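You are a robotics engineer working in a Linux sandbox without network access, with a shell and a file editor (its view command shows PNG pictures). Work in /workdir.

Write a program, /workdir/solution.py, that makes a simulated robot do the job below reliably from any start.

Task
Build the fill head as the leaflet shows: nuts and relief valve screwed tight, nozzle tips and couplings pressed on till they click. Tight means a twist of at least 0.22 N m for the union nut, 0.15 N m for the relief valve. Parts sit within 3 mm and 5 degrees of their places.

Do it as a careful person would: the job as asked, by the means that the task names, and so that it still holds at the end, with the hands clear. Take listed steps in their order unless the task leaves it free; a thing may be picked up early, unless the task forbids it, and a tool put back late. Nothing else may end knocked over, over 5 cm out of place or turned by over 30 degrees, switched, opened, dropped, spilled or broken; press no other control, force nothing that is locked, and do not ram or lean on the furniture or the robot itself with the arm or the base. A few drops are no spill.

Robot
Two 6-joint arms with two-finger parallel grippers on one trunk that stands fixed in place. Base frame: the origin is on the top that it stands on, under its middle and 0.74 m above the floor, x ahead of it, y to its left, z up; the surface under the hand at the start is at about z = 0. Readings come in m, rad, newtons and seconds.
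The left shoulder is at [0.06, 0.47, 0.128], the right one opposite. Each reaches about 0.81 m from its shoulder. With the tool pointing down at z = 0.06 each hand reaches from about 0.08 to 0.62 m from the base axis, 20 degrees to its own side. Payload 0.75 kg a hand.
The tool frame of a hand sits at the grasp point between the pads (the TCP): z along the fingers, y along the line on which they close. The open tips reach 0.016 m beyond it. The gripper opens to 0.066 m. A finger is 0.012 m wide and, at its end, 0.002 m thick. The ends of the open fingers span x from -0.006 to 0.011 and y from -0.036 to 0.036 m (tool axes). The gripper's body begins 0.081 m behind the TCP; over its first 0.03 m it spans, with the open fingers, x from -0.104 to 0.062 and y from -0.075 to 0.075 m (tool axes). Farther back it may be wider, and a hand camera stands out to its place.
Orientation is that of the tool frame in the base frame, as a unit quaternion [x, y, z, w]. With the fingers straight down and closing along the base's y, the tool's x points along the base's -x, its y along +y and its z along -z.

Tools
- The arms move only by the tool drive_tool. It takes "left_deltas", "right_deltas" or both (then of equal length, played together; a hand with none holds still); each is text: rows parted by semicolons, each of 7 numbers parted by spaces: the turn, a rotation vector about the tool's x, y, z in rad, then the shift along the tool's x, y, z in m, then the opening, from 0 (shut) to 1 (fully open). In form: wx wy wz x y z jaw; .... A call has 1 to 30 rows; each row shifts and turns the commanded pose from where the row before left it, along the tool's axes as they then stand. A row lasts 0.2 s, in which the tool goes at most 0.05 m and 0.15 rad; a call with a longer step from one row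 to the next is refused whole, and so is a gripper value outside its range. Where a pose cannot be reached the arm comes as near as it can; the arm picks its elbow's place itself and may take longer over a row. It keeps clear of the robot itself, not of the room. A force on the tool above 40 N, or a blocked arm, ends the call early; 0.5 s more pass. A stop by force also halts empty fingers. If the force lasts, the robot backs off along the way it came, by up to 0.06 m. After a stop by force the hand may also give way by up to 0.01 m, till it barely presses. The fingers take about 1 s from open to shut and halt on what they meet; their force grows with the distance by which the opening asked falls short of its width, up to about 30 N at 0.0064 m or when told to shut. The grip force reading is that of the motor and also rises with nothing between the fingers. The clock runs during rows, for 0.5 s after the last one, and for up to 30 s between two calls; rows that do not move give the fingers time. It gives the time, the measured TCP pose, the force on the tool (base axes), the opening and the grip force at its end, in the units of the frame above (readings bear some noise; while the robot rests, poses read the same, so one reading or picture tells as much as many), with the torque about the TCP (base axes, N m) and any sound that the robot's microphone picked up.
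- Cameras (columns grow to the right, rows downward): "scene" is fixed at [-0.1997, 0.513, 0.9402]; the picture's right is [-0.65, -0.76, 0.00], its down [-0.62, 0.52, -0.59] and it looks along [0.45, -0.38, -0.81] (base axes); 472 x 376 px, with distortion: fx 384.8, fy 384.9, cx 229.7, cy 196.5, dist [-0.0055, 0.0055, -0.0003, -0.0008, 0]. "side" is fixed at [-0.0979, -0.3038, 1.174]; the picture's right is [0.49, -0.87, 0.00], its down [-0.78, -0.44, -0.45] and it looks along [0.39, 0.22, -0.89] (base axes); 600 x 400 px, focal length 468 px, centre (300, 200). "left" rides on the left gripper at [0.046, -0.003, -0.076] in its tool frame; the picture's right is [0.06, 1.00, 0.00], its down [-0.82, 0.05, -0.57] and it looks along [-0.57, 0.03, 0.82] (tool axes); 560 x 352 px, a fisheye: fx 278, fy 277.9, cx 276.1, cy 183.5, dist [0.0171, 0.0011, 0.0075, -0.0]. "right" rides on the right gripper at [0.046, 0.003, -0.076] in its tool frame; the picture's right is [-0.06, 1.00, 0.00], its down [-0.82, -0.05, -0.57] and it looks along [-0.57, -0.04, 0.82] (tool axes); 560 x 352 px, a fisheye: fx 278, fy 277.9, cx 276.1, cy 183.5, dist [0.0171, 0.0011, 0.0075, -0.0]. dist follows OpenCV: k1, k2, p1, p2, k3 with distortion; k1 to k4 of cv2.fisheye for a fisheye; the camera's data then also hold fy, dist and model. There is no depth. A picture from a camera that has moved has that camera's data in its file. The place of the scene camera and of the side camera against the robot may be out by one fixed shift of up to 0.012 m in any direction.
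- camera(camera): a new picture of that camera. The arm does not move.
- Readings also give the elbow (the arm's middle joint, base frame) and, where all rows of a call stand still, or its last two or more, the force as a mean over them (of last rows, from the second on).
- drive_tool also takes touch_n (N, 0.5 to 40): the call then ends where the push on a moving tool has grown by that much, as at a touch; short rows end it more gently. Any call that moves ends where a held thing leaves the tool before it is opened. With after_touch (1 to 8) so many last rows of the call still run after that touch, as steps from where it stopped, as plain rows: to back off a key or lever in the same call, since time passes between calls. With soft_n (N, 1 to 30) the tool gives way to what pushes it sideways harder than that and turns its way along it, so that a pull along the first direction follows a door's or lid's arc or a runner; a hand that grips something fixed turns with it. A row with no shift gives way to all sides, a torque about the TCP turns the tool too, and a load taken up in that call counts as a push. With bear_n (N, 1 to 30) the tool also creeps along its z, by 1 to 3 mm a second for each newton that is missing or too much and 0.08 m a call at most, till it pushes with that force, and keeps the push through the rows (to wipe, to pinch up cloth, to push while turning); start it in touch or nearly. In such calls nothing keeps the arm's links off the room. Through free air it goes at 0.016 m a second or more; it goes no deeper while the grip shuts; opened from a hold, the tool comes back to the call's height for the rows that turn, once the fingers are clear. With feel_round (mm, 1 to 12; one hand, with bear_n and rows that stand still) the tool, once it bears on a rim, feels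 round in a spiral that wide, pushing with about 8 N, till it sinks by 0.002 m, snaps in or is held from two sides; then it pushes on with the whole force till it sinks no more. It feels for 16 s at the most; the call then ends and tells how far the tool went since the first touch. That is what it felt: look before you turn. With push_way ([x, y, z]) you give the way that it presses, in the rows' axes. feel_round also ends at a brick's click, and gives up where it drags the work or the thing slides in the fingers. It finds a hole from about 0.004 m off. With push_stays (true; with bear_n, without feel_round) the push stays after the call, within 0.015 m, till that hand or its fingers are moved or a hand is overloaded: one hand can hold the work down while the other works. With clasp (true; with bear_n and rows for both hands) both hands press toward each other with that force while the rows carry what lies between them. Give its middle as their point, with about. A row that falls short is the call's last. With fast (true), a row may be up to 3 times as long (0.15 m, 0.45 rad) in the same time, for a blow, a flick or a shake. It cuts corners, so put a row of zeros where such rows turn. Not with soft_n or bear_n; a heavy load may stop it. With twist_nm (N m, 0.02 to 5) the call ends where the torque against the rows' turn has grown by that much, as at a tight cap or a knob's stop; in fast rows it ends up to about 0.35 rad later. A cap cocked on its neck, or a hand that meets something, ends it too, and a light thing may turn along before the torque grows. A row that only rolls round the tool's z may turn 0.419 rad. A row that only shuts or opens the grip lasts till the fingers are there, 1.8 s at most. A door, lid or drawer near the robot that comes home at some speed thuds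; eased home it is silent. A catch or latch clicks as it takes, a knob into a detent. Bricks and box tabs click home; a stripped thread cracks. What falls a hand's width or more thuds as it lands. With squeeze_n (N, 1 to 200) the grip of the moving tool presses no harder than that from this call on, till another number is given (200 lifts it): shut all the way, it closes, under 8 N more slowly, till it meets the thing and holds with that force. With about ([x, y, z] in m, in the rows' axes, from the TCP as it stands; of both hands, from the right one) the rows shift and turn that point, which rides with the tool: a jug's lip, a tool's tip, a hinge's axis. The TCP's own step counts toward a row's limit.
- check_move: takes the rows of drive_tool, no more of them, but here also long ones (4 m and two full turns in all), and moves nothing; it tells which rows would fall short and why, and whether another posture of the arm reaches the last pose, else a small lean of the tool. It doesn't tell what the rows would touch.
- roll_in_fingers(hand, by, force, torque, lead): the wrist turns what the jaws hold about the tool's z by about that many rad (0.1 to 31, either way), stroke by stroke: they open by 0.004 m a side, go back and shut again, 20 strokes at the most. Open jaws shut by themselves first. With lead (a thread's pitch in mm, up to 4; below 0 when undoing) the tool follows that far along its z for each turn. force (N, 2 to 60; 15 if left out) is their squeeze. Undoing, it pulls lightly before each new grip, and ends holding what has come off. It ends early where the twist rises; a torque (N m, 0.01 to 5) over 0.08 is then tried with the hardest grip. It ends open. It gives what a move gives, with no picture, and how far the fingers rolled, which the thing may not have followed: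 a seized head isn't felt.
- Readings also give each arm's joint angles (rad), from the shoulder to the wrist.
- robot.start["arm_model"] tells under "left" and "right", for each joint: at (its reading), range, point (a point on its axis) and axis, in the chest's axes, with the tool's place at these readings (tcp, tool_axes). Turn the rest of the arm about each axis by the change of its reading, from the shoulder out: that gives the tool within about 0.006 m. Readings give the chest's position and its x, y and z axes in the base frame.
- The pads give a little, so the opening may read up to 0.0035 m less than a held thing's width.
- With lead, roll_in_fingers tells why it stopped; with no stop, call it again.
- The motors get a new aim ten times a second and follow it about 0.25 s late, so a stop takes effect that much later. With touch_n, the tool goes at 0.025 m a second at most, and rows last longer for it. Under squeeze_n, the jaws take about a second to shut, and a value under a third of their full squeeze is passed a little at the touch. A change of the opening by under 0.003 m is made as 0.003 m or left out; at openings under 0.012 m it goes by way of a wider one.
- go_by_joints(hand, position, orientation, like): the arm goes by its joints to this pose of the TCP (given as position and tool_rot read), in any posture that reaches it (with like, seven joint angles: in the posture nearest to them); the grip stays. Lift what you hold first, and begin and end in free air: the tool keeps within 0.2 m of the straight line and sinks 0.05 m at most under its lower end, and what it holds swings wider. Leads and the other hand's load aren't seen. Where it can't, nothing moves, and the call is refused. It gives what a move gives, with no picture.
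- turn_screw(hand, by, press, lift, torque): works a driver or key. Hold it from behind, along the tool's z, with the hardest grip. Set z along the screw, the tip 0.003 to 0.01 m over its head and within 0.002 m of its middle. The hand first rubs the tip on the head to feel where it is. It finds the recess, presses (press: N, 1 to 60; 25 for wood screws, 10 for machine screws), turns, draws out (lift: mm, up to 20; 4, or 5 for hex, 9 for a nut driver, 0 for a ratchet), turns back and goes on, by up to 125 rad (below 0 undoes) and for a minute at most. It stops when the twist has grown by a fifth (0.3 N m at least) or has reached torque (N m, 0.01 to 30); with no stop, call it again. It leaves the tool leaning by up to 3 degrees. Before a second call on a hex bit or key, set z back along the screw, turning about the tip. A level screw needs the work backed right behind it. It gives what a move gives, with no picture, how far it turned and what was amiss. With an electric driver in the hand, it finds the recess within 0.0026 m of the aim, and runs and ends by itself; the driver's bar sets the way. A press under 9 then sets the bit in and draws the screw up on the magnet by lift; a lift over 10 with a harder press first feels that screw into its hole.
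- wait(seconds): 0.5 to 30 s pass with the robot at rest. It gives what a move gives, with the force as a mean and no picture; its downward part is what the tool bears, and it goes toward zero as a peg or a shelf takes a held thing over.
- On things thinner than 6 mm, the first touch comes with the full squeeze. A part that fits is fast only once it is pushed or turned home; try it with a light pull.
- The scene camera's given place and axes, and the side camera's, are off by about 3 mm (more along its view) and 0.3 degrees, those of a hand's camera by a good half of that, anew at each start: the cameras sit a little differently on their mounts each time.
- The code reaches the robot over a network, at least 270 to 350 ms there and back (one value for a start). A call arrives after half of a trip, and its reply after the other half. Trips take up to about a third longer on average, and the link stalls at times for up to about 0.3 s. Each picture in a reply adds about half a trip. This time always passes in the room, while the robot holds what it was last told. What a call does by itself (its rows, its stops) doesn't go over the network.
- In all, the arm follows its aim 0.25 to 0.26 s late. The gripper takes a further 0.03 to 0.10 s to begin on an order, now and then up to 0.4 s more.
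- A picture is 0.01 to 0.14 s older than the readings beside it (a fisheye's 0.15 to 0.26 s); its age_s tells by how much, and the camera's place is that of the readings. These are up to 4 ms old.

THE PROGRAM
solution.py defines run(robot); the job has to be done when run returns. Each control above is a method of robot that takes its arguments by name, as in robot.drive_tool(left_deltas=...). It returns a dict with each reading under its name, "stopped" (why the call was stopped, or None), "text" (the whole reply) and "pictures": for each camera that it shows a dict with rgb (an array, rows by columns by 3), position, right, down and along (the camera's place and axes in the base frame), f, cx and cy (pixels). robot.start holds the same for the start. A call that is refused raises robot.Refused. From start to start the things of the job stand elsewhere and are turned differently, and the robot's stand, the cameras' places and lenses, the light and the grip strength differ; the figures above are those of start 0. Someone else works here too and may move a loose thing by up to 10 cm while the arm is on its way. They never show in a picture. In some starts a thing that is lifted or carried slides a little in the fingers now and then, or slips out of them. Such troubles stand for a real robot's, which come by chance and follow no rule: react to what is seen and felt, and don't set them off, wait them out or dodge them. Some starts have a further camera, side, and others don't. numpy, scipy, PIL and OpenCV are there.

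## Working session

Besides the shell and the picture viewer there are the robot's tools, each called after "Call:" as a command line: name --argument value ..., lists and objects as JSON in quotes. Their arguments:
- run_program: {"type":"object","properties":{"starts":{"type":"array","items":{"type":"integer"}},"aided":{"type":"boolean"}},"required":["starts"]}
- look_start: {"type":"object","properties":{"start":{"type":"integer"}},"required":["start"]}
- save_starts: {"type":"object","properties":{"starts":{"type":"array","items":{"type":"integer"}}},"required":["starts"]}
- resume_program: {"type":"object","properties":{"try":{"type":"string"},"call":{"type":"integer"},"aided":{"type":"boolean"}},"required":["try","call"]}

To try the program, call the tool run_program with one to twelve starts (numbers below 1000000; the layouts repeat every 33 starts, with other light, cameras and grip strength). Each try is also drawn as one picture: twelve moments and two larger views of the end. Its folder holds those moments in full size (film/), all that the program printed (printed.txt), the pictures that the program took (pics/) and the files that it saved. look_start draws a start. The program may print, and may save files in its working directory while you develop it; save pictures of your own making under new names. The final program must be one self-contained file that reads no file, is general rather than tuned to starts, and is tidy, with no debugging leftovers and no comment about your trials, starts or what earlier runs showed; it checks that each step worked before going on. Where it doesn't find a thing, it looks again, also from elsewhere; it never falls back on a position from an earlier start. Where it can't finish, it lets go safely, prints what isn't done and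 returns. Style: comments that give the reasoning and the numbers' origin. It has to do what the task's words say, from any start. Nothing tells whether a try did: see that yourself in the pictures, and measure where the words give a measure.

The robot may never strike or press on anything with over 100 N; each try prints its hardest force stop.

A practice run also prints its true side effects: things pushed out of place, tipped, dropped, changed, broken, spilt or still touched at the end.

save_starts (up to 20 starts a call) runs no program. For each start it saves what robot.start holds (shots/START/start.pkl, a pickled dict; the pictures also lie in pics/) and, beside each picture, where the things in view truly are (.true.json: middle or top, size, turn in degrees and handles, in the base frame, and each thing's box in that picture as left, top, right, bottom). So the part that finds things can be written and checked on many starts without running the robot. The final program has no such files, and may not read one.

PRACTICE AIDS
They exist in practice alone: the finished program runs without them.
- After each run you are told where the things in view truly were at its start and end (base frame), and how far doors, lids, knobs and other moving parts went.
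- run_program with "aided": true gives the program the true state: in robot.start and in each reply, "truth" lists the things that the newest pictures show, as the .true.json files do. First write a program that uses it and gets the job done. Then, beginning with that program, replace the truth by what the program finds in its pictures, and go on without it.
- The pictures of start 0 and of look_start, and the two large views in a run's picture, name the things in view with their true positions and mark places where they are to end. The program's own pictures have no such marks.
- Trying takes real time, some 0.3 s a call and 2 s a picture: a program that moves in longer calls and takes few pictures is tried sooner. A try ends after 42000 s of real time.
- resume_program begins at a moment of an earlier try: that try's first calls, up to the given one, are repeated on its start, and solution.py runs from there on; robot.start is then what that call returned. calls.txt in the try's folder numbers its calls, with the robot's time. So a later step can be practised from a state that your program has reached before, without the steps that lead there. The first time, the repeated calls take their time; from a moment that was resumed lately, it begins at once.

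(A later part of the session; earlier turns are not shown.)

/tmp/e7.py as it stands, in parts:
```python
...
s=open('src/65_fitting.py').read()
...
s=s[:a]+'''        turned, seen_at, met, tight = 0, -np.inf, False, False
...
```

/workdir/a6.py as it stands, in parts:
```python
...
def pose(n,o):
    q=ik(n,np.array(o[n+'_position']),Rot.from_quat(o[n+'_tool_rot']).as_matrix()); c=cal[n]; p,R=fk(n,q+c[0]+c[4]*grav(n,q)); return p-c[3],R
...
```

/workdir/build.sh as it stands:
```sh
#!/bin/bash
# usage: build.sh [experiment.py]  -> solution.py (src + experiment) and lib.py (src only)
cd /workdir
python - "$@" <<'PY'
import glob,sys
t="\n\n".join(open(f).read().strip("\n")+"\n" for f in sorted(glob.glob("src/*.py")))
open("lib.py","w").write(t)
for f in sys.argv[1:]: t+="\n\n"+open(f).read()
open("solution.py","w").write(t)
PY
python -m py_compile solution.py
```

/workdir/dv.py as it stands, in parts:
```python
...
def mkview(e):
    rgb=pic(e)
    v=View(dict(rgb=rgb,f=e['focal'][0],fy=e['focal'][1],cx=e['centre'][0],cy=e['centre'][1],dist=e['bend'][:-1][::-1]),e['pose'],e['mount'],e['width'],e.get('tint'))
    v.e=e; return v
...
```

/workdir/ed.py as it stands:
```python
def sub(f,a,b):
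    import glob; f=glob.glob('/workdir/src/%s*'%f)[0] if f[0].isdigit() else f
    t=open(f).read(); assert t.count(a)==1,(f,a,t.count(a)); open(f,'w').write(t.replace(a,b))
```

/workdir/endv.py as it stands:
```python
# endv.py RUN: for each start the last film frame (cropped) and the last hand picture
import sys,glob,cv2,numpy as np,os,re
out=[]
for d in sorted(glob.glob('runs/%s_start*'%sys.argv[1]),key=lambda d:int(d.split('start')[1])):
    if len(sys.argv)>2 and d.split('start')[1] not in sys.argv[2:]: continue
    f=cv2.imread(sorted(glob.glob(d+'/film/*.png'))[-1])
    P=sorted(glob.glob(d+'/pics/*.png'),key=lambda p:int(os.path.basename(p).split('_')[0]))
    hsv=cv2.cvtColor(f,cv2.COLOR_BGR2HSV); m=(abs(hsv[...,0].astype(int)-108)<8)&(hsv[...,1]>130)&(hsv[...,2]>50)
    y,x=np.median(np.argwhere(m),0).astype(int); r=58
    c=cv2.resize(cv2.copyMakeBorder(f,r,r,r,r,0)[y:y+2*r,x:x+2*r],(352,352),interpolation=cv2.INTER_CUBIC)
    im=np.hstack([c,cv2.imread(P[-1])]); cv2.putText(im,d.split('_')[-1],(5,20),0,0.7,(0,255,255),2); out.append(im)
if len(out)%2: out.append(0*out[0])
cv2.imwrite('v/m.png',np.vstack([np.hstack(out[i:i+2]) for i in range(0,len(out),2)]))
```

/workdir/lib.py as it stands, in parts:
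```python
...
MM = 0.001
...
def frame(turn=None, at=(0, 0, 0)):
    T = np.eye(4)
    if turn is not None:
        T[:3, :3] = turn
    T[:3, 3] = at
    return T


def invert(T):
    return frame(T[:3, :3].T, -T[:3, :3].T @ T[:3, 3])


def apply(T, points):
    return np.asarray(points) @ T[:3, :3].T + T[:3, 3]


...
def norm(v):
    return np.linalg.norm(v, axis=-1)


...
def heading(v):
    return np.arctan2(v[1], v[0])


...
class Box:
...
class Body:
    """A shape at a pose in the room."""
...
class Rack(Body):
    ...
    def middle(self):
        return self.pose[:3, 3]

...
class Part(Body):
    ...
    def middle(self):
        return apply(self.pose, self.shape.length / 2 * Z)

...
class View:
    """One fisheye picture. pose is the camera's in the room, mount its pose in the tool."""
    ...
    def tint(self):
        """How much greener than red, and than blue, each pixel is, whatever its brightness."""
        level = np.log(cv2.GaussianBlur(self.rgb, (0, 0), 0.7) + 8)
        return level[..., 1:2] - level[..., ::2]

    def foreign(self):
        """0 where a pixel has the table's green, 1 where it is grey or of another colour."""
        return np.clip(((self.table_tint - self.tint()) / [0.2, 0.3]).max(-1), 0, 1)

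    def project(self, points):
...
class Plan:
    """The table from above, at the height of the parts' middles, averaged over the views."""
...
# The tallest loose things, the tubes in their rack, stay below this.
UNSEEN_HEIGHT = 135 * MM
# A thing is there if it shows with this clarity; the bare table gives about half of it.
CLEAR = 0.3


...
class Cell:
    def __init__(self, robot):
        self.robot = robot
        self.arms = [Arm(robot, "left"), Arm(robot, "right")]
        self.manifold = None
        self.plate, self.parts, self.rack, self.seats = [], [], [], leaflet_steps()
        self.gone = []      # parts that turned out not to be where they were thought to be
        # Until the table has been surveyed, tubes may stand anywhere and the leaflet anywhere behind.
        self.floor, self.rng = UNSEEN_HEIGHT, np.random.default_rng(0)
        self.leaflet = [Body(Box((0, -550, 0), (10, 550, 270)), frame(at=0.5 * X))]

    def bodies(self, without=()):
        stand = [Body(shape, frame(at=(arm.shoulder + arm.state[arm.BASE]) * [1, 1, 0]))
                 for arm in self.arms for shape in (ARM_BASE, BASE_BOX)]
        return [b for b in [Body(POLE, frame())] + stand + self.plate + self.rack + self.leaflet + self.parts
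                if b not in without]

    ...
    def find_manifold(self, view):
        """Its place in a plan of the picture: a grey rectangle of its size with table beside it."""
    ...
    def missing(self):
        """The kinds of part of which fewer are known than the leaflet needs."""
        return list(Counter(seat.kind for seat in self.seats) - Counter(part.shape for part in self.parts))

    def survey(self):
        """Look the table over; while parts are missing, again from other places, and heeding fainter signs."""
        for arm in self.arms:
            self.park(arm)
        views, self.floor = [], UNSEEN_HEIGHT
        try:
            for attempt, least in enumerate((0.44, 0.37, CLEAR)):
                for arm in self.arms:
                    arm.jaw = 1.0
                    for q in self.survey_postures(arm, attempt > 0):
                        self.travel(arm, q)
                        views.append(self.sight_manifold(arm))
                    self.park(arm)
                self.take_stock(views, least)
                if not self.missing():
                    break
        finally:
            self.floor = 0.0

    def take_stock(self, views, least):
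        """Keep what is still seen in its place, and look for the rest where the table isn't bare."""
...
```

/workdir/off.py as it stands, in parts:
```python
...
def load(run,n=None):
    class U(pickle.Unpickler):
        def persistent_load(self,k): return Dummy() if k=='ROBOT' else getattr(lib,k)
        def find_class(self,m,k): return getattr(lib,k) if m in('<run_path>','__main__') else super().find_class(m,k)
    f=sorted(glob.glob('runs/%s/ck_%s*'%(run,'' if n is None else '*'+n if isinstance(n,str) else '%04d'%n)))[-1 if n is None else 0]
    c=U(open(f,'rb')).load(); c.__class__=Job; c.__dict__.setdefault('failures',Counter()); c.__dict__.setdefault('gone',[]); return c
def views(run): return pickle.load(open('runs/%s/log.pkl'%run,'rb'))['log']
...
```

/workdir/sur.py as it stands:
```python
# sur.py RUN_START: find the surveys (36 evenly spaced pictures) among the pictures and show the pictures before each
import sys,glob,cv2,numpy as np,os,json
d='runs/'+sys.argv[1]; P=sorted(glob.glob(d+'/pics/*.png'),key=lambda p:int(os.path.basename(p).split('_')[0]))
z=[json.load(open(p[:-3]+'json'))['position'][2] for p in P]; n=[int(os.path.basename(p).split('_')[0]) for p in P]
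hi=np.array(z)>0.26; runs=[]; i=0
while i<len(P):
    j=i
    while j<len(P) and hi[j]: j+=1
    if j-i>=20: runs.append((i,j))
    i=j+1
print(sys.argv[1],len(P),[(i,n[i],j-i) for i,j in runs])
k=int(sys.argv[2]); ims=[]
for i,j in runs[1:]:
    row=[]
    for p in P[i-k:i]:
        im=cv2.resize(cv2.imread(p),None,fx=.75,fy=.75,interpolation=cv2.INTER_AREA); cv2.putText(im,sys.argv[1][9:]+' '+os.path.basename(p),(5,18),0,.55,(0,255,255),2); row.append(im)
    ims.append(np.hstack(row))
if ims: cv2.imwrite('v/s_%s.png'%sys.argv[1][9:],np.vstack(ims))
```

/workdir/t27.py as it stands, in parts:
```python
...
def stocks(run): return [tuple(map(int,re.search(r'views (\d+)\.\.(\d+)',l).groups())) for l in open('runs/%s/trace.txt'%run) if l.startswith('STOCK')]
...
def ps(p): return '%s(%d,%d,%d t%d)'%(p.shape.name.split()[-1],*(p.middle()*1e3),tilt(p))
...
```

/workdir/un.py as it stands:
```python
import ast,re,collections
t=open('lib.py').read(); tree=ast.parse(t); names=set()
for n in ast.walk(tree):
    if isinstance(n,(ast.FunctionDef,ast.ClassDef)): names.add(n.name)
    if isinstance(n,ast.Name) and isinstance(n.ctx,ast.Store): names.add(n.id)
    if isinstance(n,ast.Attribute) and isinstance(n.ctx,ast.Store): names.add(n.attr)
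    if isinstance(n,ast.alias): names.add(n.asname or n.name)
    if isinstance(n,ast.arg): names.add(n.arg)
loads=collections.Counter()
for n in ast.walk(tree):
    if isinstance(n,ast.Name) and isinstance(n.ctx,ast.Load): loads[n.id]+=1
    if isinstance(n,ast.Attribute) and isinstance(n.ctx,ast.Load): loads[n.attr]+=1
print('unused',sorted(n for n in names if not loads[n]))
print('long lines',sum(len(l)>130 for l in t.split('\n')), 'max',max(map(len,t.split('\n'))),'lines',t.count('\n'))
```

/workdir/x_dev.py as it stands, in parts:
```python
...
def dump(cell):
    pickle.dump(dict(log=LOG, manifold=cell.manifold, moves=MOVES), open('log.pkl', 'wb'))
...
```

View /workdir/v/m.png

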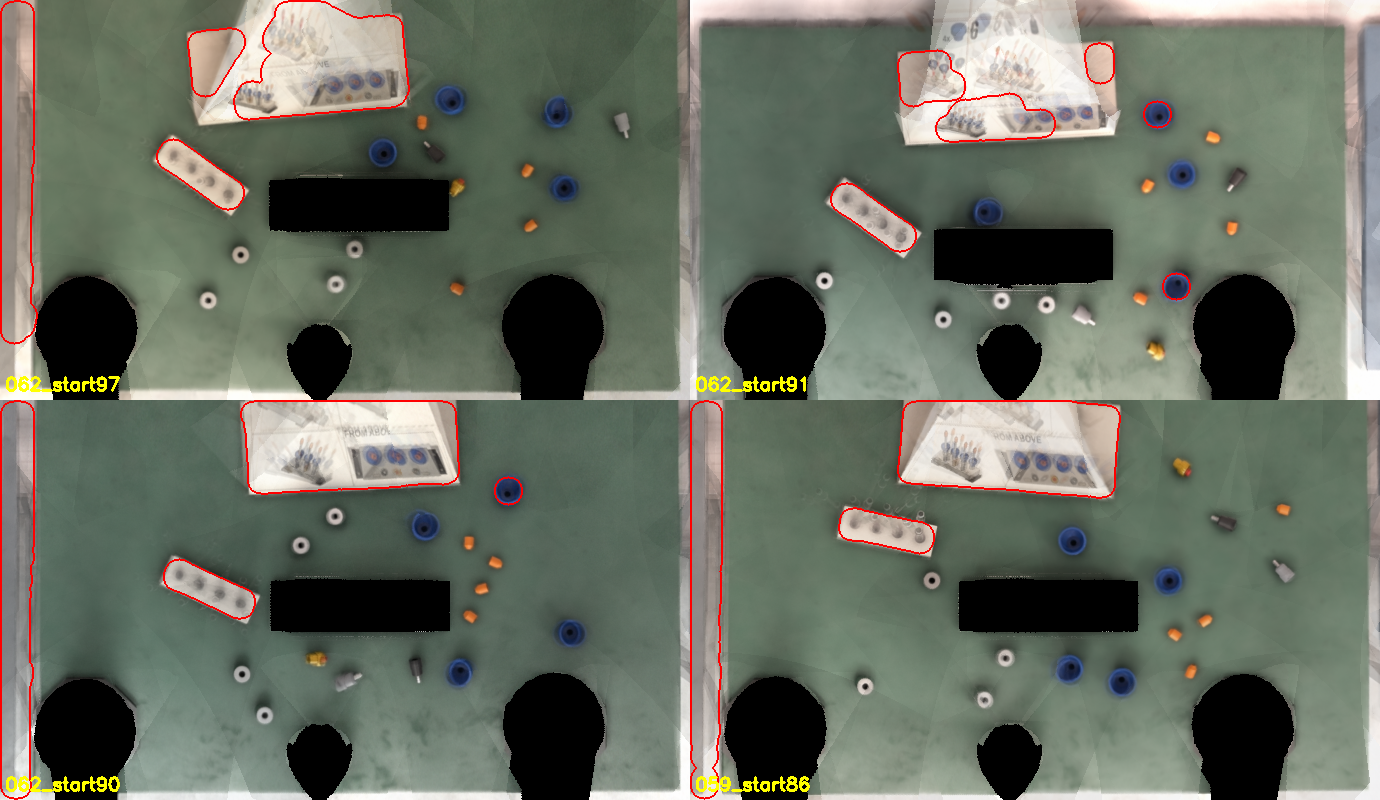

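```bash
cd /workdir && cat > t71.py <<'E'
# cache the plans' layers of all recorded surveys
from t27 import *
import os
os.makedirs('/tmp/pl',exist_ok=True)
for run in sys.argv[1:]:
    L=views(run); c=load(run,'survey'); lf=load(run).leaflet
    for k,(a,b) in enumerate(stocks(run)[:2]):
        V=[mkview(L[i]) for i in range(a,b+1)]; c.parts=[]; c.rack=[]; c.leaflet=[]
        plan=Plan(V,c.bodies()); keep=[]
        class VV:  # foreign layer through the rgb slot
            def __init__(s,v): s.__dict__.update(v.__dict__); s.v=v; s.rgb=np.dstack([v.foreign()]*3)
            def __getattr__(s,k): return getattr(s.v,k)
        f=Plan([VV(v) for v in V],c.bodies()).rgb[...,0]
        pickle.dump(dict(rgb=plan.rgb.astype(np.float16),seen=plan.seen,taken=plan.taken,foreign=f.astype(np.float16),leaf=lf[0].pose if len(lf)==2 else None,tint=[v.table_tint for v in (V[0],V[-1])]),open('/tmp/pl/%s_%d.pkl'%(run,k),'wb'))
E
R=$(ls -d runs/05[359]_* runs/062_* | sed 's/runs\///'); echo $R | wc -w; (python t71.py $(echo "$R" | awk 'NR%2') 2>/dev/null & python t71.py $(echo "$R" | awk '!(NR%2)') 2>/dev/null; wait); cat > t72.py <<'E'
from off import *
x,y=np.meshgrid(np.arange(-.08,.72,.002),np.arange(-.74,.64,.002),indexing='ij'); P=np.stack([x,y,0*x],-1)
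for f in sorted(glob.glob('/tmp/pl/*_0.pkl')):
    d=pickle.load(open(f,'rb')); rgb=d['rgb'].astype(np.float32); F=d['foreign'].astype(np.float32)
    T=d['leaf'] if d['leaf'] is not None else frame(at=(.44,0.01,0)); u=apply(invert(T),P)
    leaf=(u[...,0]>.015)&(u[...,0]<.13)&(abs(u[...,1])<.195)&d['seen']
    table=d['seen']&~binary_dilation(d['taken'],iterations=12)&(x>-.03)&(x<.62)&(abs(y+.05)<.58)&~((u[...,0]>-.03)&(abs(u[...,1])<.25))
    r=rgb[...,0]; m=np.median(r[d['seen']])
    print(f[8:-6],'x%d'%(T[0,3]*1e3),'tint',np.round(d['tint'][0]*100),np.round(d['tint'][1]*100),'| table red %d max %d F %.2f'%(m,np.percentile(r[table],99.9),np.percentile(F[table],99.9)),'| leaf red',np.percentile(r[leaf],[5,25,50]).round(),'F',(100*np.percentile(F[leaf],[5,25,50])).round(),'untaken %.2f'%(1-d['taken'][leaf].mean()),'their red %s'%(np.percentile(r[leaf&~d['taken']],[10,50]).round() if (leaf&~d['taken']).any() else ''))
E
python t72.py 2>/dev/null
```

```text
27
053_start71 x501 tint [25.  6.] [21.  8.] | table red 80 max 121 F 0.47 | leaf red [ 96. 146. 201.] F [ 97. 100. 100.] untaken 0.00 their red 
053_start72 x547 tint [16. 15.] [17. 16.] | table red 90 max 167 F 0.53 | leaf red [107. 152. 201.] F [90. 95. 97.] untaken 0.00 their red 
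053_start73 x540 tint [17. 17.] [21. 17.] | table red 85 max 135 F 0.45 | leaf red [100. 158. 211.] F [ 97.  98. 100.] untaken 0.00 their red 
053_start74 x526 tint [18. 12.] [17. 13.] | table red 103 max 151 F 0.46 | leaf red [108. 168. 226.] F [95. 97. 99.] untaken 0.00 their red 
053_start75 x541 tint [16. 15.] [20. 16.] | table red 79 max 134 F 0.55 | leaf red [ 94. 155. 200.] F [94. 96. 98.] untaken 0.00 their red 
053_start76 x545 tint [18. 14.] [18. 17.] | table red 112 max 178 F 0.43 | leaf red [118. 169. 218.] F [92. 93. 96.] untaken 0.00 their red 
053_start77 x541 tint [13. 14.] [20. 10.] | table red 107 max 174 F 0.45 | leaf red [111. 165. 211.] F [70. 82. 94.] untaken 0.19 their red [236. 251.]
053_start78 x474 tint [20. 13.] [20. 12.] | table red 89 max 159 F 0.50 | leaf red [ 99. 148. 190.] F [97. 99. 99.] untaken 0.00 their red 
055_start102 x515 tint [21.  8.] [21. 10.] | table red 96 max 169 F 0.44 | leaf red [ 97. 164. 213.] F [ 98. 100. 100.] untaken 0.00 their red 
055_start104 x505 tint [18. 12.] [18. 14.] | table red 95 max 141 F 0.44 | leaf red [102. 154. 211.] F [94. 97. 98.] untaken 0.00 their red 
055_start106 x540 tint [18. 11.] [14. 14.] | table red 88 max 141 F 0.44 | leaf red [103. 158. 208.] F [90. 93. 95.] untaken 0.00 their red 
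055_start107 x525 tint [20. 14.] [19. 13.] | table red 97 max 144 F 0.45 | leaf red [106. 163. 215.] F [96. 98. 99.] untaken 0.00 their red 
055_start109 x552 tint [23.  7.] [20.  9.] | table red 106 max 144 F 0.40 | leaf red [110. 161. 215.] F [ 98. 100. 100.] untaken 0.00 their red 
055_start82 x535 tint [22. 15.] [14. 16.] | table red 90 max 142 F 0.46 | leaf red [106. 165. 219.] F [84. 89. 96.] untaken 0.01 their red [254. 255.]
055_start84 x527 tint [18. 14.] [17. 16.] | table red 99 max 160 F 0.53 | leaf red [123. 176. 217.] F [91. 93. 96.] untaken 0.00 their red 
055_start98 x536 tint [26.  9.] [20. 11.] | table red 74 max 129 F 0.54 | leaf red [ 88. 131. 171.] F [ 98. 100. 100.] untaken 0.01 their red [58. 67.]
059_start121 x536 tint [19. 15.] [16. 15.] | table red 89 max 137 F 0.45 | leaf red [104. 152. 193.] F [ 97. 100. 100.] untaken 0.00 their red 
059_start79 x508 tint [17. 15.] [20. 13.] | table red 87 max 158 F 0.50 | leaf red [114. 159. 207.] F [92. 97. 99.] untaken 0.00 their red 
059_start80 x551 tint [24.  7.] [20. 10.] | table red 81 max 149 F 0.48 | leaf red [101. 139. 181.] F [ 97. 100. 100.] untaken 0.00 their red 
059_start81 x524 tint [19. 11.] [21.  7.] | table red 82 max 138 F 0.48 | leaf red [105. 146. 196.] F [96. 99. 99.] untaken 0.00 their red 
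059_start83 x500 tint [17. 20.] [17. 16.] | table red 87 max 145 F 0.47 | leaf red [110. 160. 208.] F [92. 95. 98.] untaken 0.00 their red 
059_start85 x540 tint [21. 18.] [19. 17.] | table red 97 max 143 F 0.45 | leaf red [116. 169. 210.] F [91. 95. 97.] untaken 0.00 their red 
059_start86 x536 tint [15. 15.] [15. 15.] | table red 103 max 157 F 0.41 | leaf red [119. 165. 205.] F [83. 87. 92.] untaken 0.01 their red [227. 236.]
059_start87 x555 tint [23.  8.] [21.  7.] | table red 101 max 155 F 0.47 | leaf red [109. 168. 215.] F [ 98. 100. 100.] untaken 0.00 their red 
062_start90 x538 tint [19. 11.] [16. 12.] | table red 89 max 149 F 0.46 | leaf red [105. 161. 220.] F [91. 95. 97.] untaken 0.00 their red 
062_start91 x440 tint [15. 13.] [10. 15.] | table red 118 max 164 F 0.40 | leaf red [139. 191. 222.] F [60. 78. 85.] untaken 0.29 their red [224. 244.]
062_start97 x486 tint [12. 20.] [15. 19.] | table red 97 max 151 F 0.43 | leaf red [114. 167. 203.] F [74. 85. 89.] untaken 0.10 their red [218. 240.]
```

```bash
cd /workdir && cat > e29.py <<'E'
from ed import sub
sub('30', '''        return np.clip(((self.table_tint - self.tint()) / [0.2, 0.3]).max(-1), 0, 1)
''', '''        # Burnt-out white has lost its tint, but the table's red stays under 200 even in glare.
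        burnt = (self.rgb[..., 0] - 200) / 30
        return np.clip(np.maximum(((self.table_tint - self.tint()) / [0.2, 0.3]).max(-1), burnt), 0, 1)
''')
sub('50', '''        self.leaflet = [Body(Box((0, -550, 0), (10, 550, 270)), frame(at=0.5 * X))]
''', '''        self.leaflet = [Body(UNSEEN_LEAFLET, frame())]
''')
sub('50', '''UNSEEN_HEIGHT = 135 * MM
''', '''UNSEEN_HEIGHT = 135 * MM
# Above that height, the leaflet leans back behind this wall.
UNSEEN_LEAFLET = Box((500, -550, 0), (510, 550, 270))
''')
sub('50', '''while parts are missing, again''', '''while things are missing, again''')
sub('50', '''                if not self.missing():
                    break
''', '''                if not self.missing() and self.leaflet[0].shape is not UNSEEN_LEAFLET:
                    break
''')
E
python e29.py && ./build.sh x_dev.py && cat > t73.py <<'E'
from t27 import *
new=View.foreign
def old(self): return np.clip(((self.table_tint - self.tint()) / [0.2, 0.3]).max(-1), 0, 1)
for run in sys.argv[1:]:
    L=views(run); a,b=stocks(run)[0]; V=[mkview(L[i]) for i in range(a,b+1)]; R=[]
    for f in (old,new):
        View.foreign=f; c=load(run,'survey'); c.parts=[]; c.rack=[]; c.leaflet=[Body(UNSEEN_LEAFLET,frame())]
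        c.take_stock(V,.44); T=c.leaflet[0].pose
        m=[c.find_manifold(mkview(L[i])) for i in range(3)]
        R.append((c,'leaf %d (%d,%d,%.0f) rack %d miss %s man %s'%(len(c.leaflet),*T[:2,3]*1e3,np.degrees(heading(T[:3,0])),len(c.rack),[k.name for k in c.missing()],''.join('-' if x is None else 'y' for x in m))))
    diff=[ps(p) for p in R[1][0].parts if not any(q.shape is p.shape and norm(q.middle()-p.middle())<.003 and q.pose[:3,2]@p.pose[:3,2]>.98 for q in R[0][0].parts)]
    print(run,R[0][1],'|',R[1][1],diff,flush=True)
E
R=$(ls -d runs/05[359]_* runs/062_* | sed 's/runs\///'); (python t73.py $(echo "$R" | awk 'NR%2') 2>/dev/null >/tmp/a.txt & python t73.py $(echo "$R" | awk '!(NR%2)') 2>/dev/null > /tmp/b.txt; wait); sort /tmp/a.txt /tmp/b.txt
```

```text
(no output)
```

```bash
cd /workdir && python t73.py 062_start91 2>&1 | tail -5 | cut -c1-300; grep -n "UNSEEN_LEAFLET" src/*.py lib.py; head -12 dv.py
```

```text
                  ~~~~~~~~~~~~^^
  File "/workdir/t73.py", line 3, in old
    def old(self): return np.clip(((self.table_tint - self.tint()) / [0.2, 0.3]).max(-1), 0, 1)
                                    ~~~~~~~~~~~~~~~~^~~~~~~~~~~~~
TypeError: unsupported operand type(s) for -: 'NoneType' and 'float'
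src/50_cell.py:10:UNSEEN_LEAFLET = Box((500, -550, 0), (510, 550, 270))
src/50_cell.py:31:        self.leaflet = [Body(UNSEEN_LEAFLET, frame())]
src/50_cell.py:201:                if not self.missing() and self.leaflet[0].shape is not UNSEEN_LEAFLET:
lib.py:1331:UNSEEN_LEAFLET = Box((500, -550, 0), (510, 550, 270))
lib.py:1352:        self.leaflet = [Body(UNSEEN_LEAFLET, frame())]
lib.py:1522:                if not self.missing() and self.leaflet[0].shape is not UNSEEN_LEAFLET:
from lib import *
import pickle,util,time,sys
KINDS = TUBE, NUT, BELL, TIP, VALVE, COUPLING
np.set_printoptions(linewidth=200,suppress=True,precision=2)
def pic(e): return cv2.imdecode(e['png'],1) if 'png' in e else cv2.imread(e['file'])
def mkview(e):
    rgb=pic(e)
    v=View(dict(rgb=rgb,f=e['focal'][0],fy=e['focal'][1],cx=e['centre'][0],cy=e['centre'][1],dist=e['bend'][:-1][::-1]),e['pose'],e['mount'],e['width'],e.get('tint'))
    v.e=e; return v
def dots(im,uv,c,r=0,k=1):
    for p in uv:
        p=(int(round((p[0]+.5)*k-.5)),int(round((p[1]+.5)*k-.5))); cv2.circle(im,p,r,c,-1)
```

```bash
cd /workdir; sed -i 's/m=\[c.find_manifold(mkview(L\[i\])) for i in range(3)\]/W=[mkview(L[i]) for i in range(3)]; W[0].table_tint=table_tint(W[0]); m=[c.find_manifold(w) for w in W]/' t73.py; R=$(ls -d runs/05[359]_* runs/062_* | sed 's/runs\///'); (python t73.py $(echo "$R" | awk 'NR%2') 2>/dev/null >/tmp/a.txt & python t73.py $(echo "$R" | awk '!(NR%2)') 2>/dev/null > /tmp/b.txt; wait); sort /tmp/a.txt /tmp/b.txt
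```

```text
053_start71 leaf 2 (501,38,0) rack 1 miss [] man yyy | leaf 2 (501,38,0) rack 1 miss [] man yyy []
053_start72 leaf 2 (547,-12,0) rack 1 miss [] man y-y | leaf 2 (547,-12,0) rack 1 miss [] man y-y []
053_start73 leaf 2 (540,62,-5) rack 1 miss [] man yyy | leaf 2 (540,62,-5) rack 1 miss [] man yyy []
053_start74 leaf 2 (525,93,-4) rack 1 miss [] man yyy | leaf 2 (525,93,-4) rack 1 miss [] man yyy []
053_start75 leaf 2 (541,-155,0) rack 1 miss [] man y-y | leaf 2 (541,-155,0) rack 1 miss [] man y-y []
053_start76 leaf 2 (550,23,1) rack 1 miss [] man y-y | leaf 2 (550,23,1) rack 1 miss [] man y-y []
053_start77 leaf 1 (0,0,0) rack 1 miss ['nozzle tip'] man y-y | leaf 2 (540,-16,0) rack 1 miss [] man y-y ['tip(500,-203,9 t90)']
053_start78 leaf 2 (474,12,-1) rack 1 miss [] man yyy | leaf 2 (474,12,-1) rack 1 miss [] man yyy []
055_start102 leaf 2 (515,85,-0) rack 1 miss [] man yyy | leaf 2 (515,85,-0) rack 1 miss [] man yyy []
055_start104 leaf 2 (504,39,0) rack 1 miss [] man yyy | leaf 2 (504,39,0) rack 1 miss [] man yyy []
055_start106 leaf 2 (540,60,-5) rack 1 miss [] man yyy | leaf 2 (540,60,-5) rack 1 miss [] man yyy []
055_start107 leaf 2 (525,94,-4) rack 1 miss [] man yyy | leaf 2 (525,94,-4) rack 1 miss [] man yyy []
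055_start109 leaf 2 (551,23,1) rack 1 miss [] man y-y | leaf 2 (551,23,1) rack 1 miss [] man y-y []
055_start82 leaf 2 (535,-161,3) rack 1 miss [] man yyy | leaf 2 (535,-161,3) rack 1 miss [] man yyy []
055_start84 leaf 2 (526,19,2) rack 1 miss [] man yyy | leaf 2 (525,19,2) rack 1 miss [] man yyy []
055_start98 leaf 2 (536,77,0) rack 1 miss [] man y-y | leaf 2 (536,77,0) rack 1 miss [] man y-y []
059_start121 leaf 2 (533,-51,0) rack 1 miss [] man yyy | leaf 2 (533,-51,0) rack 1 miss [] man yyy []
059_start79 leaf 2 (509,-36,-2) rack 1 miss [] man y-y | leaf 2 (509,-36,-2) rack 1 miss [] man y-y []
059_start80 leaf 2 (551,-8,-0) rack 1 miss [] man yyy | leaf 2 (551,-8,-0) rack 1 miss [] man yyy []
059_start81 leaf 2 (524,9,4) rack 1 miss [] man y-y | leaf 2 (524,9,4) rack 1 miss [] man y-y []
059_start83 leaf 2 (499,-38,3) rack 1 miss [] man yyy | leaf 2 (499,-38,3) rack 1 miss [] man yyy []
059_start85 leaf 2 (539,-68,-3) rack 1 miss [] man y-y | leaf 2 (539,-68,-3) rack 1 miss [] man y-y []
059_start86 leaf 2 (535,8,-4) rack 1 miss [] man yyy | leaf 2 (535,8,-4) rack 1 miss [] man yyy []
059_start87 leaf 2 (558,-58,1) rack 1 miss [] man y-y | leaf 2 (558,-58,1) rack 1 miss [] man y-y []
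062_start90 leaf 2 (538,-66,3) rack 1 miss [] man y-y | leaf 2 (538,-66,3) rack 1 miss [] man y-y []
062_start91 leaf 1 (0,0,0) rack 1 miss [] man yyy | leaf 2 (437,0,3) rack 1 miss [] man yyy []
062_start97 leaf 1 (0,0,0) rack 1 miss [] man yyy | leaf 2 (485,33,5) rack 1 miss [] man yyy []
```

```bash
cd /workdir && ./build.sh && python un.py; cmp solution.py lib.py && echo plain; md5sum solution.py; rm -rf src_063; cp -r src src_063; cp solution.py final_063.py
```

```text
unused ['_']
long lines 0 max 129 lines 2359
plain
39646c7a834495750888fe06443c31cc  solution.py
```

Call:
run_program --starts '[95,96,100,101,103,110,124,130]'

```text
start 95: the program ran to its end; ended at 6316 s after 2920 calls; force stops 1, the hardest at 40 N; side effects: none; picture: runs/063_start95/film.png
truly, at the start (base frame, m): fill tube middle [0.282, 0.266, 0.066], turned -54.0 degrees; can bell middle [0.216, -0.367, 0.015], turned -123.0 degrees; fill tube middle [0.308, 0.23, 0.066], turned -54.0 degrees; can bell middle [0.434, -0.108, 0.015], turned 124.0 degrees; fill tube middle [0.335, 0.193, 0.066], turned -54.0 degrees; can bell middle [0.468, -0.259, 0.015], turned -143.0 degrees; fill tube middle [0.362, 0.157, 0.066], turned -54.0 degrees; can bell middle [0.235, -0.579, 0.015], turned 157.0 degrees; union nut middle [0.452, 0.186, 0.009], turned -33.0 degrees; nozzle tip middle [0.378, -0.339, 0.009], turned 0.0 degrees; union nut middle [0.394, 0.356, 0.009], turned 7.0 degrees; nozzle tip middle [0.239, -0.288, 0.009], turned -26.0 degrees; union nut middle [0.212, 0.06, 0.009], turned 141.0 degrees; nozzle tip middle [0.295, -0.381, 0.009], turned 67.0 degrees; union nut middle [0.188, 0.255, 0.009], turned -30.0 degrees; nozzle tip middle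 [0.497, -0.479, 0.009], turned -75.0 degrees
truly, at the end (base frame, m): fill tube middle [0.332, 0.025, 0.102], turned -69.0 degrees; can bell middle [0.332, -0.045, 0.081], turned -91.0 degrees; fill tube middle [0.332, -0.045, 0.102], turned -159.0 degrees; can bell middle [0.332, -0.185, 0.081], turned 119.0 degrees; fill tube middle [0.332, -0.115, 0.102], turned 47.0 degrees; can bell middle [0.332, -0.116, 0.081], turned -128.0 degrees; fill tube middle [0.332, -0.185, 0.102], turned -86.0 degrees; can bell middle [0.332, 0.025, 0.081], turned -109.0 degrees; union nut middle [0.332, -0.115, 0.057], turned -170.0 degrees; nozzle tip middle [0.332, -0.045, 0.16], turned -126.0 degrees; union nut middle [0.332, 0.025, 0.057], turned 80.0 degrees; nozzle tip middle [0.332, -0.185, 0.16], turned 68.0 degrees; union nut middle [0.332, -0.185, 0.057], turned 116.0 degrees; nozzle tip middle [0.331, -0.115, 0.16], turned -22.0 degrees; union nut middle [0.332, -0.045, 0.057], turned -153.0 degrees; nozzle tip middle [0.332, 0.025, 0.16], turned 98.0 degrees
nozzle tip 3: the nozzle tip is not where it was
nozzle tip 2: the nozzle tip lies another way round
grey coupling on GAS: stopped on the way: stopped in row 30 (right hand): the held thing left the tool; the commanded pose is now the measured one
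grey coupling on GAS: the coupling lies another way round
grey coupling on GAS: the coupling lies another way round
grey coupling on GAS: there is no coupling that a hand can bring
grey coupling on GAS: the fingers didn't close on the coupling
grey coupling on GAS: the fingers didn't close on the coupling
grey coupling on GAS: there is no coupling that a hand can bring
grey coupling on GAS: the coupling is not where it was
Not done: grey coupling on GAS, black coupling on BEER

start 96: the program ran to its end; ended at 3102 s after 1488 calls; force stops 0; side effects: none; picture: runs/063_start96/film.png
truly, at the start (base frame, m): fill tube middle [0.375, 0.365, 0.066], turned -106.0 degrees; can bell middle [0.331, -0.285, 0.015], turned -116.0 degrees; fill tube middle [0.362, 0.322, 0.066], turned -106.0 degrees; can bell middle [0.134, -0.027, 0.015], turned -136.0 degrees; fill tube middle [0.35, 0.279, 0.066], turned -106.0 degrees; can bell middle [0.212, -0.425, 0.015], turned -29.0 degrees; fill tube middle [0.337, 0.235, 0.066], turned -106.0 degrees; can bell middle [0.459, -0.234, 0.015], turned -177.0 degrees; union nut middle [0.404, 0.018, 0.009], turned 132.0 degrees; nozzle tip middle [0.433, -0.453, 0.009], turned -61.0 degrees; union nut middle [0.152, 0.192, 0.009], turned -18.0 degrees; nozzle tip middle [0.259, -0.357, 0.009], turned 121.0 degrees; union nut middle [0.222, 0.472, 0.009], turned 14.0 degrees; nozzle tip middle [0.424, -0.332, 0.009], turned 1.0 degrees; union nut middle [0.466, 0.243, 0.009], turned -135.0 degrees; nozzle tip middle [0.169, -0.274, 0.009], turned 61.0 degrees
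truly, at the end (base frame, m): fill tube middle [0.332, 0.075, 0.102], turned -140.0 degrees; can bell middle [0.332, -0.135, 0.081], turned -90.0 degrees; fill tube middle [0.332, 0.005, 0.102], turned -141.0 degrees; can bell middle [0.333, -0.065, 0.081], turned -156.0 degrees; fill tube middle [0.332, -0.065, 0.102], turned -154.0 degrees; can bell middle [0.331, 0.075, 0.081], turned 45.0 degrees; fill tube middle [0.332, -0.135, 0.102], turned -150.0 degrees; can bell middle [0.332, 0.006, 0.081], turned -143.0 degrees; union nut middle [0.332, -0.135, 0.057], turned -168.0 degrees; nozzle tip middle [0.332, 0.075, 0.16], turned -51.0 degrees; union nut middle [0.332, -0.065, 0.057], turned 57.0 degrees; nozzle tip middle [0.332, 0.005, 0.16], turned 53.0 degrees; union nut middle [0.332, 0.075, 0.057], turned 27.0 degrees; nozzle tip middle [0.332, -0.065, 0.16], turned -6.0 degrees; union nut middle [0.332, 0.005, 0.057], turned 37.0 degrees; nozzle tip middle [0.332, -0.135, 0.16], turned 36.0 degrees
union nut 2: the union nut has slipped out of the fingers
The fill head is complete.

start 100: the program ran to its end; ended at 4235 s after 1971 calls; force stops 0; side effects: none; picture: runs/063_start100/film.png
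truly, at the start (base frame, m): fill tube middle [0.394, 0.243, 0.066], turned -83.0 degrees; can bell middle [0.497, -0.078, 0.015], turned -26.0 degrees; fill tube middle [0.4, 0.198, 0.066], turned -83.0 degrees; can bell middle [0.624, -0.383, 0.015], turned 72.0 degrees; fill tube middle [0.405, 0.153, 0.066], turned -83.0 degrees; can bell middle [0.195, -0.282, 0.015], turned 90.0 degrees; fill tube middle [0.411, 0.109, 0.066], turned -83.0 degrees; can bell middle [0.418, -0.443, 0.015], turned -29.0 degrees; union nut middle [0.337, 0.364, 0.009], turned 98.0 degrees; nozzle tip middle [0.401, -0.279, 0.009], turned 45.0 degrees; union nut middle [0.224, -0.039, 0.009], turned -154.0 degrees; nozzle tip middle [0.202, -0.456, 0.009], turned -120.0 degrees; union nut middle [0.479, 0.016, 0.009], turned -5.0 degrees; nozzle tip middle [0.094, -0.283, 0.009], turned 106.0 degrees; union nut middle [0.285, 0.25, 0.009], turned -71.0 degrees; nozzle tip middle [0.595, -0.314, 0.009], turned -84.0 degrees
truly, at the end (base frame, m): fill tube middle [0.332, 0.025, 0.102], turned -118.0 degrees; can bell middle [0.331, -0.115, 0.081], turned -9.0 degrees; fill tube middle [0.332, -0.045, 0.102], turned -91.0 degrees; can bell middle [0.332, 0.025, 0.081], turned 126.0 degrees; fill tube middle [0.332, -0.115, 0.102], turned -150.0 degrees; can bell middle [0.333, -0.185, 0.081], turned 78.0 degrees; fill tube middle [0.332, -0.185, 0.102], turned -116.0 degrees; can bell middle [0.331, -0.045, 0.081], turned 18.0 degrees; union nut middle [0.332, 0.025, 0.057], turned 161.0 degrees; nozzle tip middle [0.332, -0.185, 0.16], turned 11.0 degrees; union nut middle [0.332, -0.185, 0.057], turned -89.0 degrees; nozzle tip middle [0.332, 0.025, 0.16], turned -127.0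 degrees; union nut middle [0.332, -0.115, 0.057], turned -57.0 degrees; nozzle tip middle [0.331, -0.115, 0.16], turned -16.0 degrees; union nut middle [0.332, -0.045, 0.057], turned -166.0 degrees; nozzle tip middle [0.332, -0.045, 0.16], turned 23.0 degrees
relief valve: the relief valve has slipped out of the fingers
relief valve: the relief valve has slipped out of the fingers
relief valve: the relief valve lies another way round
fill tube 3: out of the left arm's reach
nozzle tip 2: the nozzle tip lies another way round
The fill head is complete.

start 101: the program ran to its end; ended at 3359 s after 1610 calls; force stops 1, the hardest at 40 N; side effects: none; picture: runs/063_start101/film.png
truly, at the start (base frame, m): fill tube middle [0.297, 0.315, 0.066], turned -73.0 degrees; can bell middle [0.505, -0.102, 0.015], turned -71.0 degrees; fill tube middle [0.31, 0.272, 0.066], turned -73.0 degrees; can bell middle [0.254, -0.509, 0.015], turned -115.0 degrees; fill tube middle [0.323, 0.229, 0.066], turned -73.0 degrees; can bell middle [0.232, -0.421, 0.015], turned 64.0 degrees; fill tube middle [0.337, 0.187, 0.066], turned -73.0 degrees; can bell middle [0.544, -0.538, 0.015], turned 27.0 degrees; union nut middle [0.217, -0.03, 0.009], turned -2.0 degrees; nozzle tip middle [0.395, -0.312, 0.009], turned -60.0 degrees; union nut middle [0.377, -0.016, 0.009], turned 69.0 degrees; nozzle tip middle [0.398, -0.192, 0.009], turned -15.0 degrees; union nut middle [0.42, 0.08, 0.009], turned -43.0 degrees; nozzle tip middle [0.284, -0.322, 0.009], turned -157.0 degrees; union nut middle [0.562, 0.271, 0.009], turned -47.0 degrees; nozzle tip middle [0.324, -0.477, 0.009], turned -99.0 degrees
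truly, at the end (base frame, m): fill tube middle [0.332, 0.025, 0.102], turned -100.0 degrees; can bell middle [0.332, -0.184, 0.081], turned -68.0 degrees; fill tube middle [0.332, -0.045, 0.102], turned -142.0 degrees; can bell middle [0.331, -0.045, 0.081], turned -47.0 degrees; fill tube middle [0.332, -0.115, 0.102], turned -150.0 degrees; can bell middle [0.332, -0.115, 0.081], turned 88.0 degrees; fill tube middle [0.332, -0.185, 0.102], turned -165.0 degrees; can bell middle [0.332, 0.026, 0.081], turned 93.0 degrees; union nut middle [0.332, -0.185, 0.057], turned -4.0 degrees; nozzle tip middle [0.332, -0.185, 0.16], turned 32.0 degrees; union nut middle [0.332, -0.045, 0.057], turned 22.0 degrees; nozzle tip middle [0.332, -0.115, 0.16], turned 37.0 degrees; union nut middle [0.332, -0.115, 0.057], turned 30.0 degrees; nozzle tip middle [0.332, -0.045, 0.16], turned -79.0 degrees; union nut middle [0.332, 0.025, 0.057], turned -98.0 degrees; nozzle tip middle [0.332, 0.025, 0.16], turned 48.0 degrees
union nut 1: the union nut is not where it was
nozzle tip 3: the nozzle tip 3 has come off
black coupling on BEER: the coupling lies another way round
The fill head is complete.

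start 103: the program ran to its end; ended at 3025 s after 1474 calls; force stops 0; side effects: none; picture: runs/063_start103/film.png
truly, at the start (base frame, m): fill tube middle [0.335, 0.479, 0.066], turned -70.0 degrees; can bell middle [0.353, 0.124, 0.015], turned -21.0 degrees; fill tube middle [0.351, 0.436, 0.066], turned -70.0 degrees; can bell middle [0.483, -0.402, 0.015], turned 0.0 degrees; fill tube middle [0.367, 0.394, 0.066], turned -70.0 degrees; can bell middle [0.376, -0.11, 0.015], turned -7.0 degrees; fill tube middle [0.382, 0.352, 0.066], turned -70.0 degrees; can bell middle [0.371, -0.332, 0.015], turned -16.0 degrees; union nut middle [0.387, 0.263, 0.009], turned -100.0 degrees; nozzle tip middle [0.244, -0.174, 0.009], turned 147.0 degrees; union nut middle [0.233, 0.319, 0.009], turned -7.0 degrees; nozzle tip middle [0.08, -0.008, 0.009], turned 79.0 degrees; union nut middle [0.096, 0.153, 0.009], turned -26.0 degrees; nozzle tip middle [0.461, -0.154, 0.009], turned -65.0 degrees; union nut middle [0.221, 0.485, 0.009], turned -42.0 degrees; nozzle tip middle [0.343, -0.179, 0.009], turned -48.0 degrees
truly, at the end (base frame, m): fill tube middle [0.282, 0.175, 0.102], turned -113.0 degrees; can bell middle [0.282, 0.034, 0.081], turned -57.0 degrees; fill tube middle [0.282, 0.105, 0.102], turned -151.0 degrees; can bell middle [0.282, 0.175, 0.081], turned 111.0 degrees; fill tube middle [0.282, 0.035, 0.102], turned -139.0 degrees; can bell middle [0.282, -0.034, 0.081], turned -27.0 degrees; fill tube middle [0.282, -0.035, 0.102], turned -44.0 degrees; can bell middle [0.282, 0.105, 0.081], turned 70.0 degrees; union nut middle [0.282, 0.035, 0.057], turned -111.0 degrees; nozzle tip middle [0.282, 0.035, 0.16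], turned -100.0 degrees; union nut middle [0.282, 0.105, 0.057], turned 67.0 degrees; nozzle tip middle [0.282, 0.175, 0.16], turned -71.0 degrees; union nut middle [0.282, -0.035, 0.057], turned -70.0 degrees; nozzle tip middle [0.282, 0.105, 0.16], turned -74.0 degrees; union nut middle [0.282, 0.175, 0.057], turned 124.0 degrees; nozzle tip middle [0.282, -0.035, 0.16], turned 61.0 degrees
can bell 4: the can bell is not where it was
The fill head is complete.

start 110: the program ran to its end; ended at 2749 s after 1287 calls; force stops 0; side effects: none; picture: runs/063_start110/film.png
truly, at the start (base frame, m): fill tube middle [0.423, 0.403, 0.066], turned -60.0 degrees; can bell middle [0.411, -0.012, 0.015], turned -100.0 degrees; fill tube middle [0.445, 0.364, 0.066], turned -60.0 degrees; can bell middle [0.404, -0.098, 0.015], turned 114.0 degrees; fill tube middle [0.468, 0.325, 0.066], turned -60.0 degrees; can bell middle [0.183, -0.072, 0.015], turned -101.0 degrees; fill tube middle [0.49, 0.286, 0.066], turned -60.0 degrees; can bell middle [0.261, -0.372, 0.015], turned -83.0 degrees; union nut middle [0.433, 0.066, 0.009], turned 121.0 degrees; nozzle tip middle [0.283, -0.197, 0.009], turned 97.0 degrees; union nut middle [0.154, 0.149, 0.009], turned 102.0 degrees; nozzle tip middle [0.505, -0.211, 0.009], turned -111.0 degrees; union nut middle [0.284, 0.254, 0.009], turned -155.0 degrees; nozzle tip middle [0.269, -0.315, 0.009], turned 3.0 degrees; union nut middle [0.073, 0.121, 0.009], turned -161.0 degrees; nozzle tip middle [0.436, -0.356, 0.009], turned -19.0 degrees
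truly, at the end (base frame, m): fill tube middle [0.332, 0.125, 0.102], turned -97.0 degrees; can bell middle [0.332, -0.015, 0.081], turned -14.0 degrees; fill tube middle [0.332, 0.055, 0.102], turned -84.0 degrees; can bell middle [0.332, -0.084, 0.081], turned 152.0 degrees; fill tube middle [0.332, -0.015, 0.102], turned -79.0 degrees; can bell middle [0.332, 0.055, 0.081], turned -85.0 degrees; fill tube middle [0.332, -0.085, 0.102], turned -155.0 degrees; can bell middle [0.332, 0.125, 0.081], turned -18.0 degrees; union nut middle [0.332, -0.085, 0.057], turned 100.0 degrees; nozzle tip middle [0.331, -0.085, 0.16], turned -5.0 degrees; union nut middle [0.332, -0.015, 0.057], turned 23.0 degrees; nozzle tip middle [0.332, -0.015, 0.16], turned 58.0 degrees; union nut middle [0.332, 0.055, 0.057], turned -73.0 degrees; nozzle tip middle [0.331, 0.055, 0.16], turned -6.0 degrees; union nut middle [0.332, 0.125, 0.057], turned -63.0 degrees; nozzle tip middle [0.332, 0.125, 0.16], turned 4.0 degrees
The fill head is complete.

start 124: the program ran to its end; ended at 2911 s after 1504 calls; force stops 0; side effects: none; picture: runs/063_start124/film.png
truly, at the start (base frame, m): fill tube middle [0.323, 0.324, 0.066], turned -125.0 degrees; can bell middle [0.295, 0.047, 0.015], turned 41.0 degrees; fill tube middle [0.296, 0.288, 0.066], turned -125.0 degrees; can bell middle [0.486, -0.303, 0.015], turned 49.0 degrees; fill tube middle [0.27, 0.251, 0.066], turned -125.0 degrees; can bell middle [0.37, -0.349, 0.015], turned 78.0 degrees; fill tube middle [0.244, 0.214, 0.066], turned -125.0 degrees; can bell middle [0.152, -0.339, 0.015], turned -9.0 degrees; union nut middle [0.111, -0.077, 0.009], turned 158.0 degrees; nozzle tip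 middle [0.262, -0.448, 0.009], turned 170.0 degrees; union nut middle [0.159, 0.369, 0.009], turned -74.0 degrees; nozzle tip middle [0.445, -0.411, 0.009], turned -109.0 degrees; union nut middle [0.122, 0.015, 0.009], turned 9.0 degrees; nozzle tip middle [0.121, -0.263, 0.009], turned 63.0 degrees; union nut middle [0.082, 0.131, 0.009], turned -77.0 degrees; nozzle tip middle [0.346, -0.278, 0.009], turned 151.0 degrees
truly, at the end (base frame, m): fill tube middle [0.232, 0.075, 0.102], turned -152.0 degrees; can bell middle [0.232, -0.136, 0.081], turned 90.0 degrees; fill tube middle [0.232, 0.005, 0.102], turned -151.0 degrees; can bell middle [0.231, 0.075, 0.081], turned 92.0 degrees; fill tube middle [0.232, -0.065, 0.102], turned -165.0 degrees; can bell middle [0.231, 0.005, 0.081], turned 122.0 degrees; fill tube middle [0.231, -0.135, 0.102], turned -154.0 degrees; can bell middle [0.231, -0.065, 0.081], turned 5.0 degrees; union nut middle [0.232, -0.065, 0.057], turned 112.0 degrees; nozzle tip middle [0.232, 0.006, 0.16], turned -140.0 degrees; union nut middle [0.232, 0.075, 0.057], turned 174.0 degrees; nozzle tip middle [0.232, 0.075, 0.16], turned -73.0 degrees; union nut middle [0.232, -0.135, 0.057], turned 33.0 degrees; nozzle tip middle [0.231, -0.135, 0.16], turned 30.0 degrees; union nut middle [0.232, 0.005, 0.057], turned -99.0 degrees; nozzle tip middle [0.232, -0.066, 0.16], turned 38.0 degrees
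union nut 2: the union nut has slipped out of the fingers
nozzle tip 4: the nozzle tip is not where it was
The fill head is complete.

start 130: the program ran to its end; ended at 2798 s after 1346 calls; force stops 0; side effects: none; picture: runs/063_start130/film.png
truly, at the start (base frame, m): fill tube middle [0.409, 0.292, 0.066], turned -125.0 degrees; can bell middle [0.414, -0.129, 0.015], turned 94.0 degrees; fill tube middle [0.383, 0.256, 0.066], turned -125.0 degrees; can bell middle [0.345, -0.491, 0.015], turned -77.0 degrees; fill tube middle [0.357, 0.219, 0.066], turned -125.0 degrees; can bell middle [0.516, -0.267, 0.015], turned -80.0 degrees; fill tube middle [0.331, 0.183, 0.066], turned -125.0 degrees; can bell middle [0.491, -0.476, 0.015], turned 24.0 degrees; union nut middle [0.155, -0.033, 0.009], turned 174.0 degrees; nozzle tip middle [0.379, -0.416, 0.009], turned 149.0 degrees; union nut middle [0.223, -0.072, 0.009], turned 52.0 degrees; nozzle tip middle [0.476, -0.206, 0.009], turned 176.0 degrees; union nut middle [0.211, 0.159, 0.009], turned -144.0 degrees; nozzle tip middle [0.268, -0.423, 0.009], turned 127.0 degrees; union nut middle [0.12, 0.223, 0.009], turned 117.0 degrees; nozzle tip middle [0.143, -0.274, 0.009], turned 61.0 degrees
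truly, at the end (base frame, m): fill tube middle [0.332, 0.025, 0.102], turned -152.0 degrees; can bell middle [0.332, -0.185, 0.081], turned 107.0 degrees; fill tube middle [0.332, -0.046, 0.102], turned -154.0 degrees; can bell middle [0.332, -0.045, 0.081], turned -9.0 degrees; fill tube middle [0.332, -0.115, 0.102], turned -143.0 degrees; can bell middle [0.332, -0.115, 0.081], turned -30.0 degrees; fill tube middle [0.332, -0.185, 0.102], turned -167.0 degrees; can bell middle [0.331, 0.025, 0.081], turned 84.0 degrees; union nut middle [0.332, -0.115, 0.057], turned -177.0 degrees; nozzle tip middle [0.332, -0.046, 0.16], turned 67.0 degrees; union nut middle [0.332, -0.185, 0.057], turned 84.0 degrees; nozzle tip middle [0.332, -0.116, 0.16], turned -93.0 degrees; union nut middle [0.332, -0.045, 0.057], turned 114.0 degrees; nozzle tip middle [0.332, 0.025, 0.16], turned 154.0 degrees; union nut middle [0.332, 0.025, 0.057], turned 45.0 degrees; nozzle tip middle [0.332, -0.186, 0.16], turned 124.0 degrees
relief valve: the relief valve is not where it was
The fill head is complete.
```

```bash
cd /workdir; python endv.py 063; cp v/m.png v/end063.png; python sur.py 063_start95 3; ls runs/063_start95/pics/*.png | wc -l
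```

```text
063_start95 925 [(13, 33, 39), (184, 1097, 36), (233, 1284, 36), (304, 1546, 108), (413, 1777, 72), (486, 1931, 36), (526, 2028, 72), (599, 2191, 108), (708, 2435, 216)]
925
```

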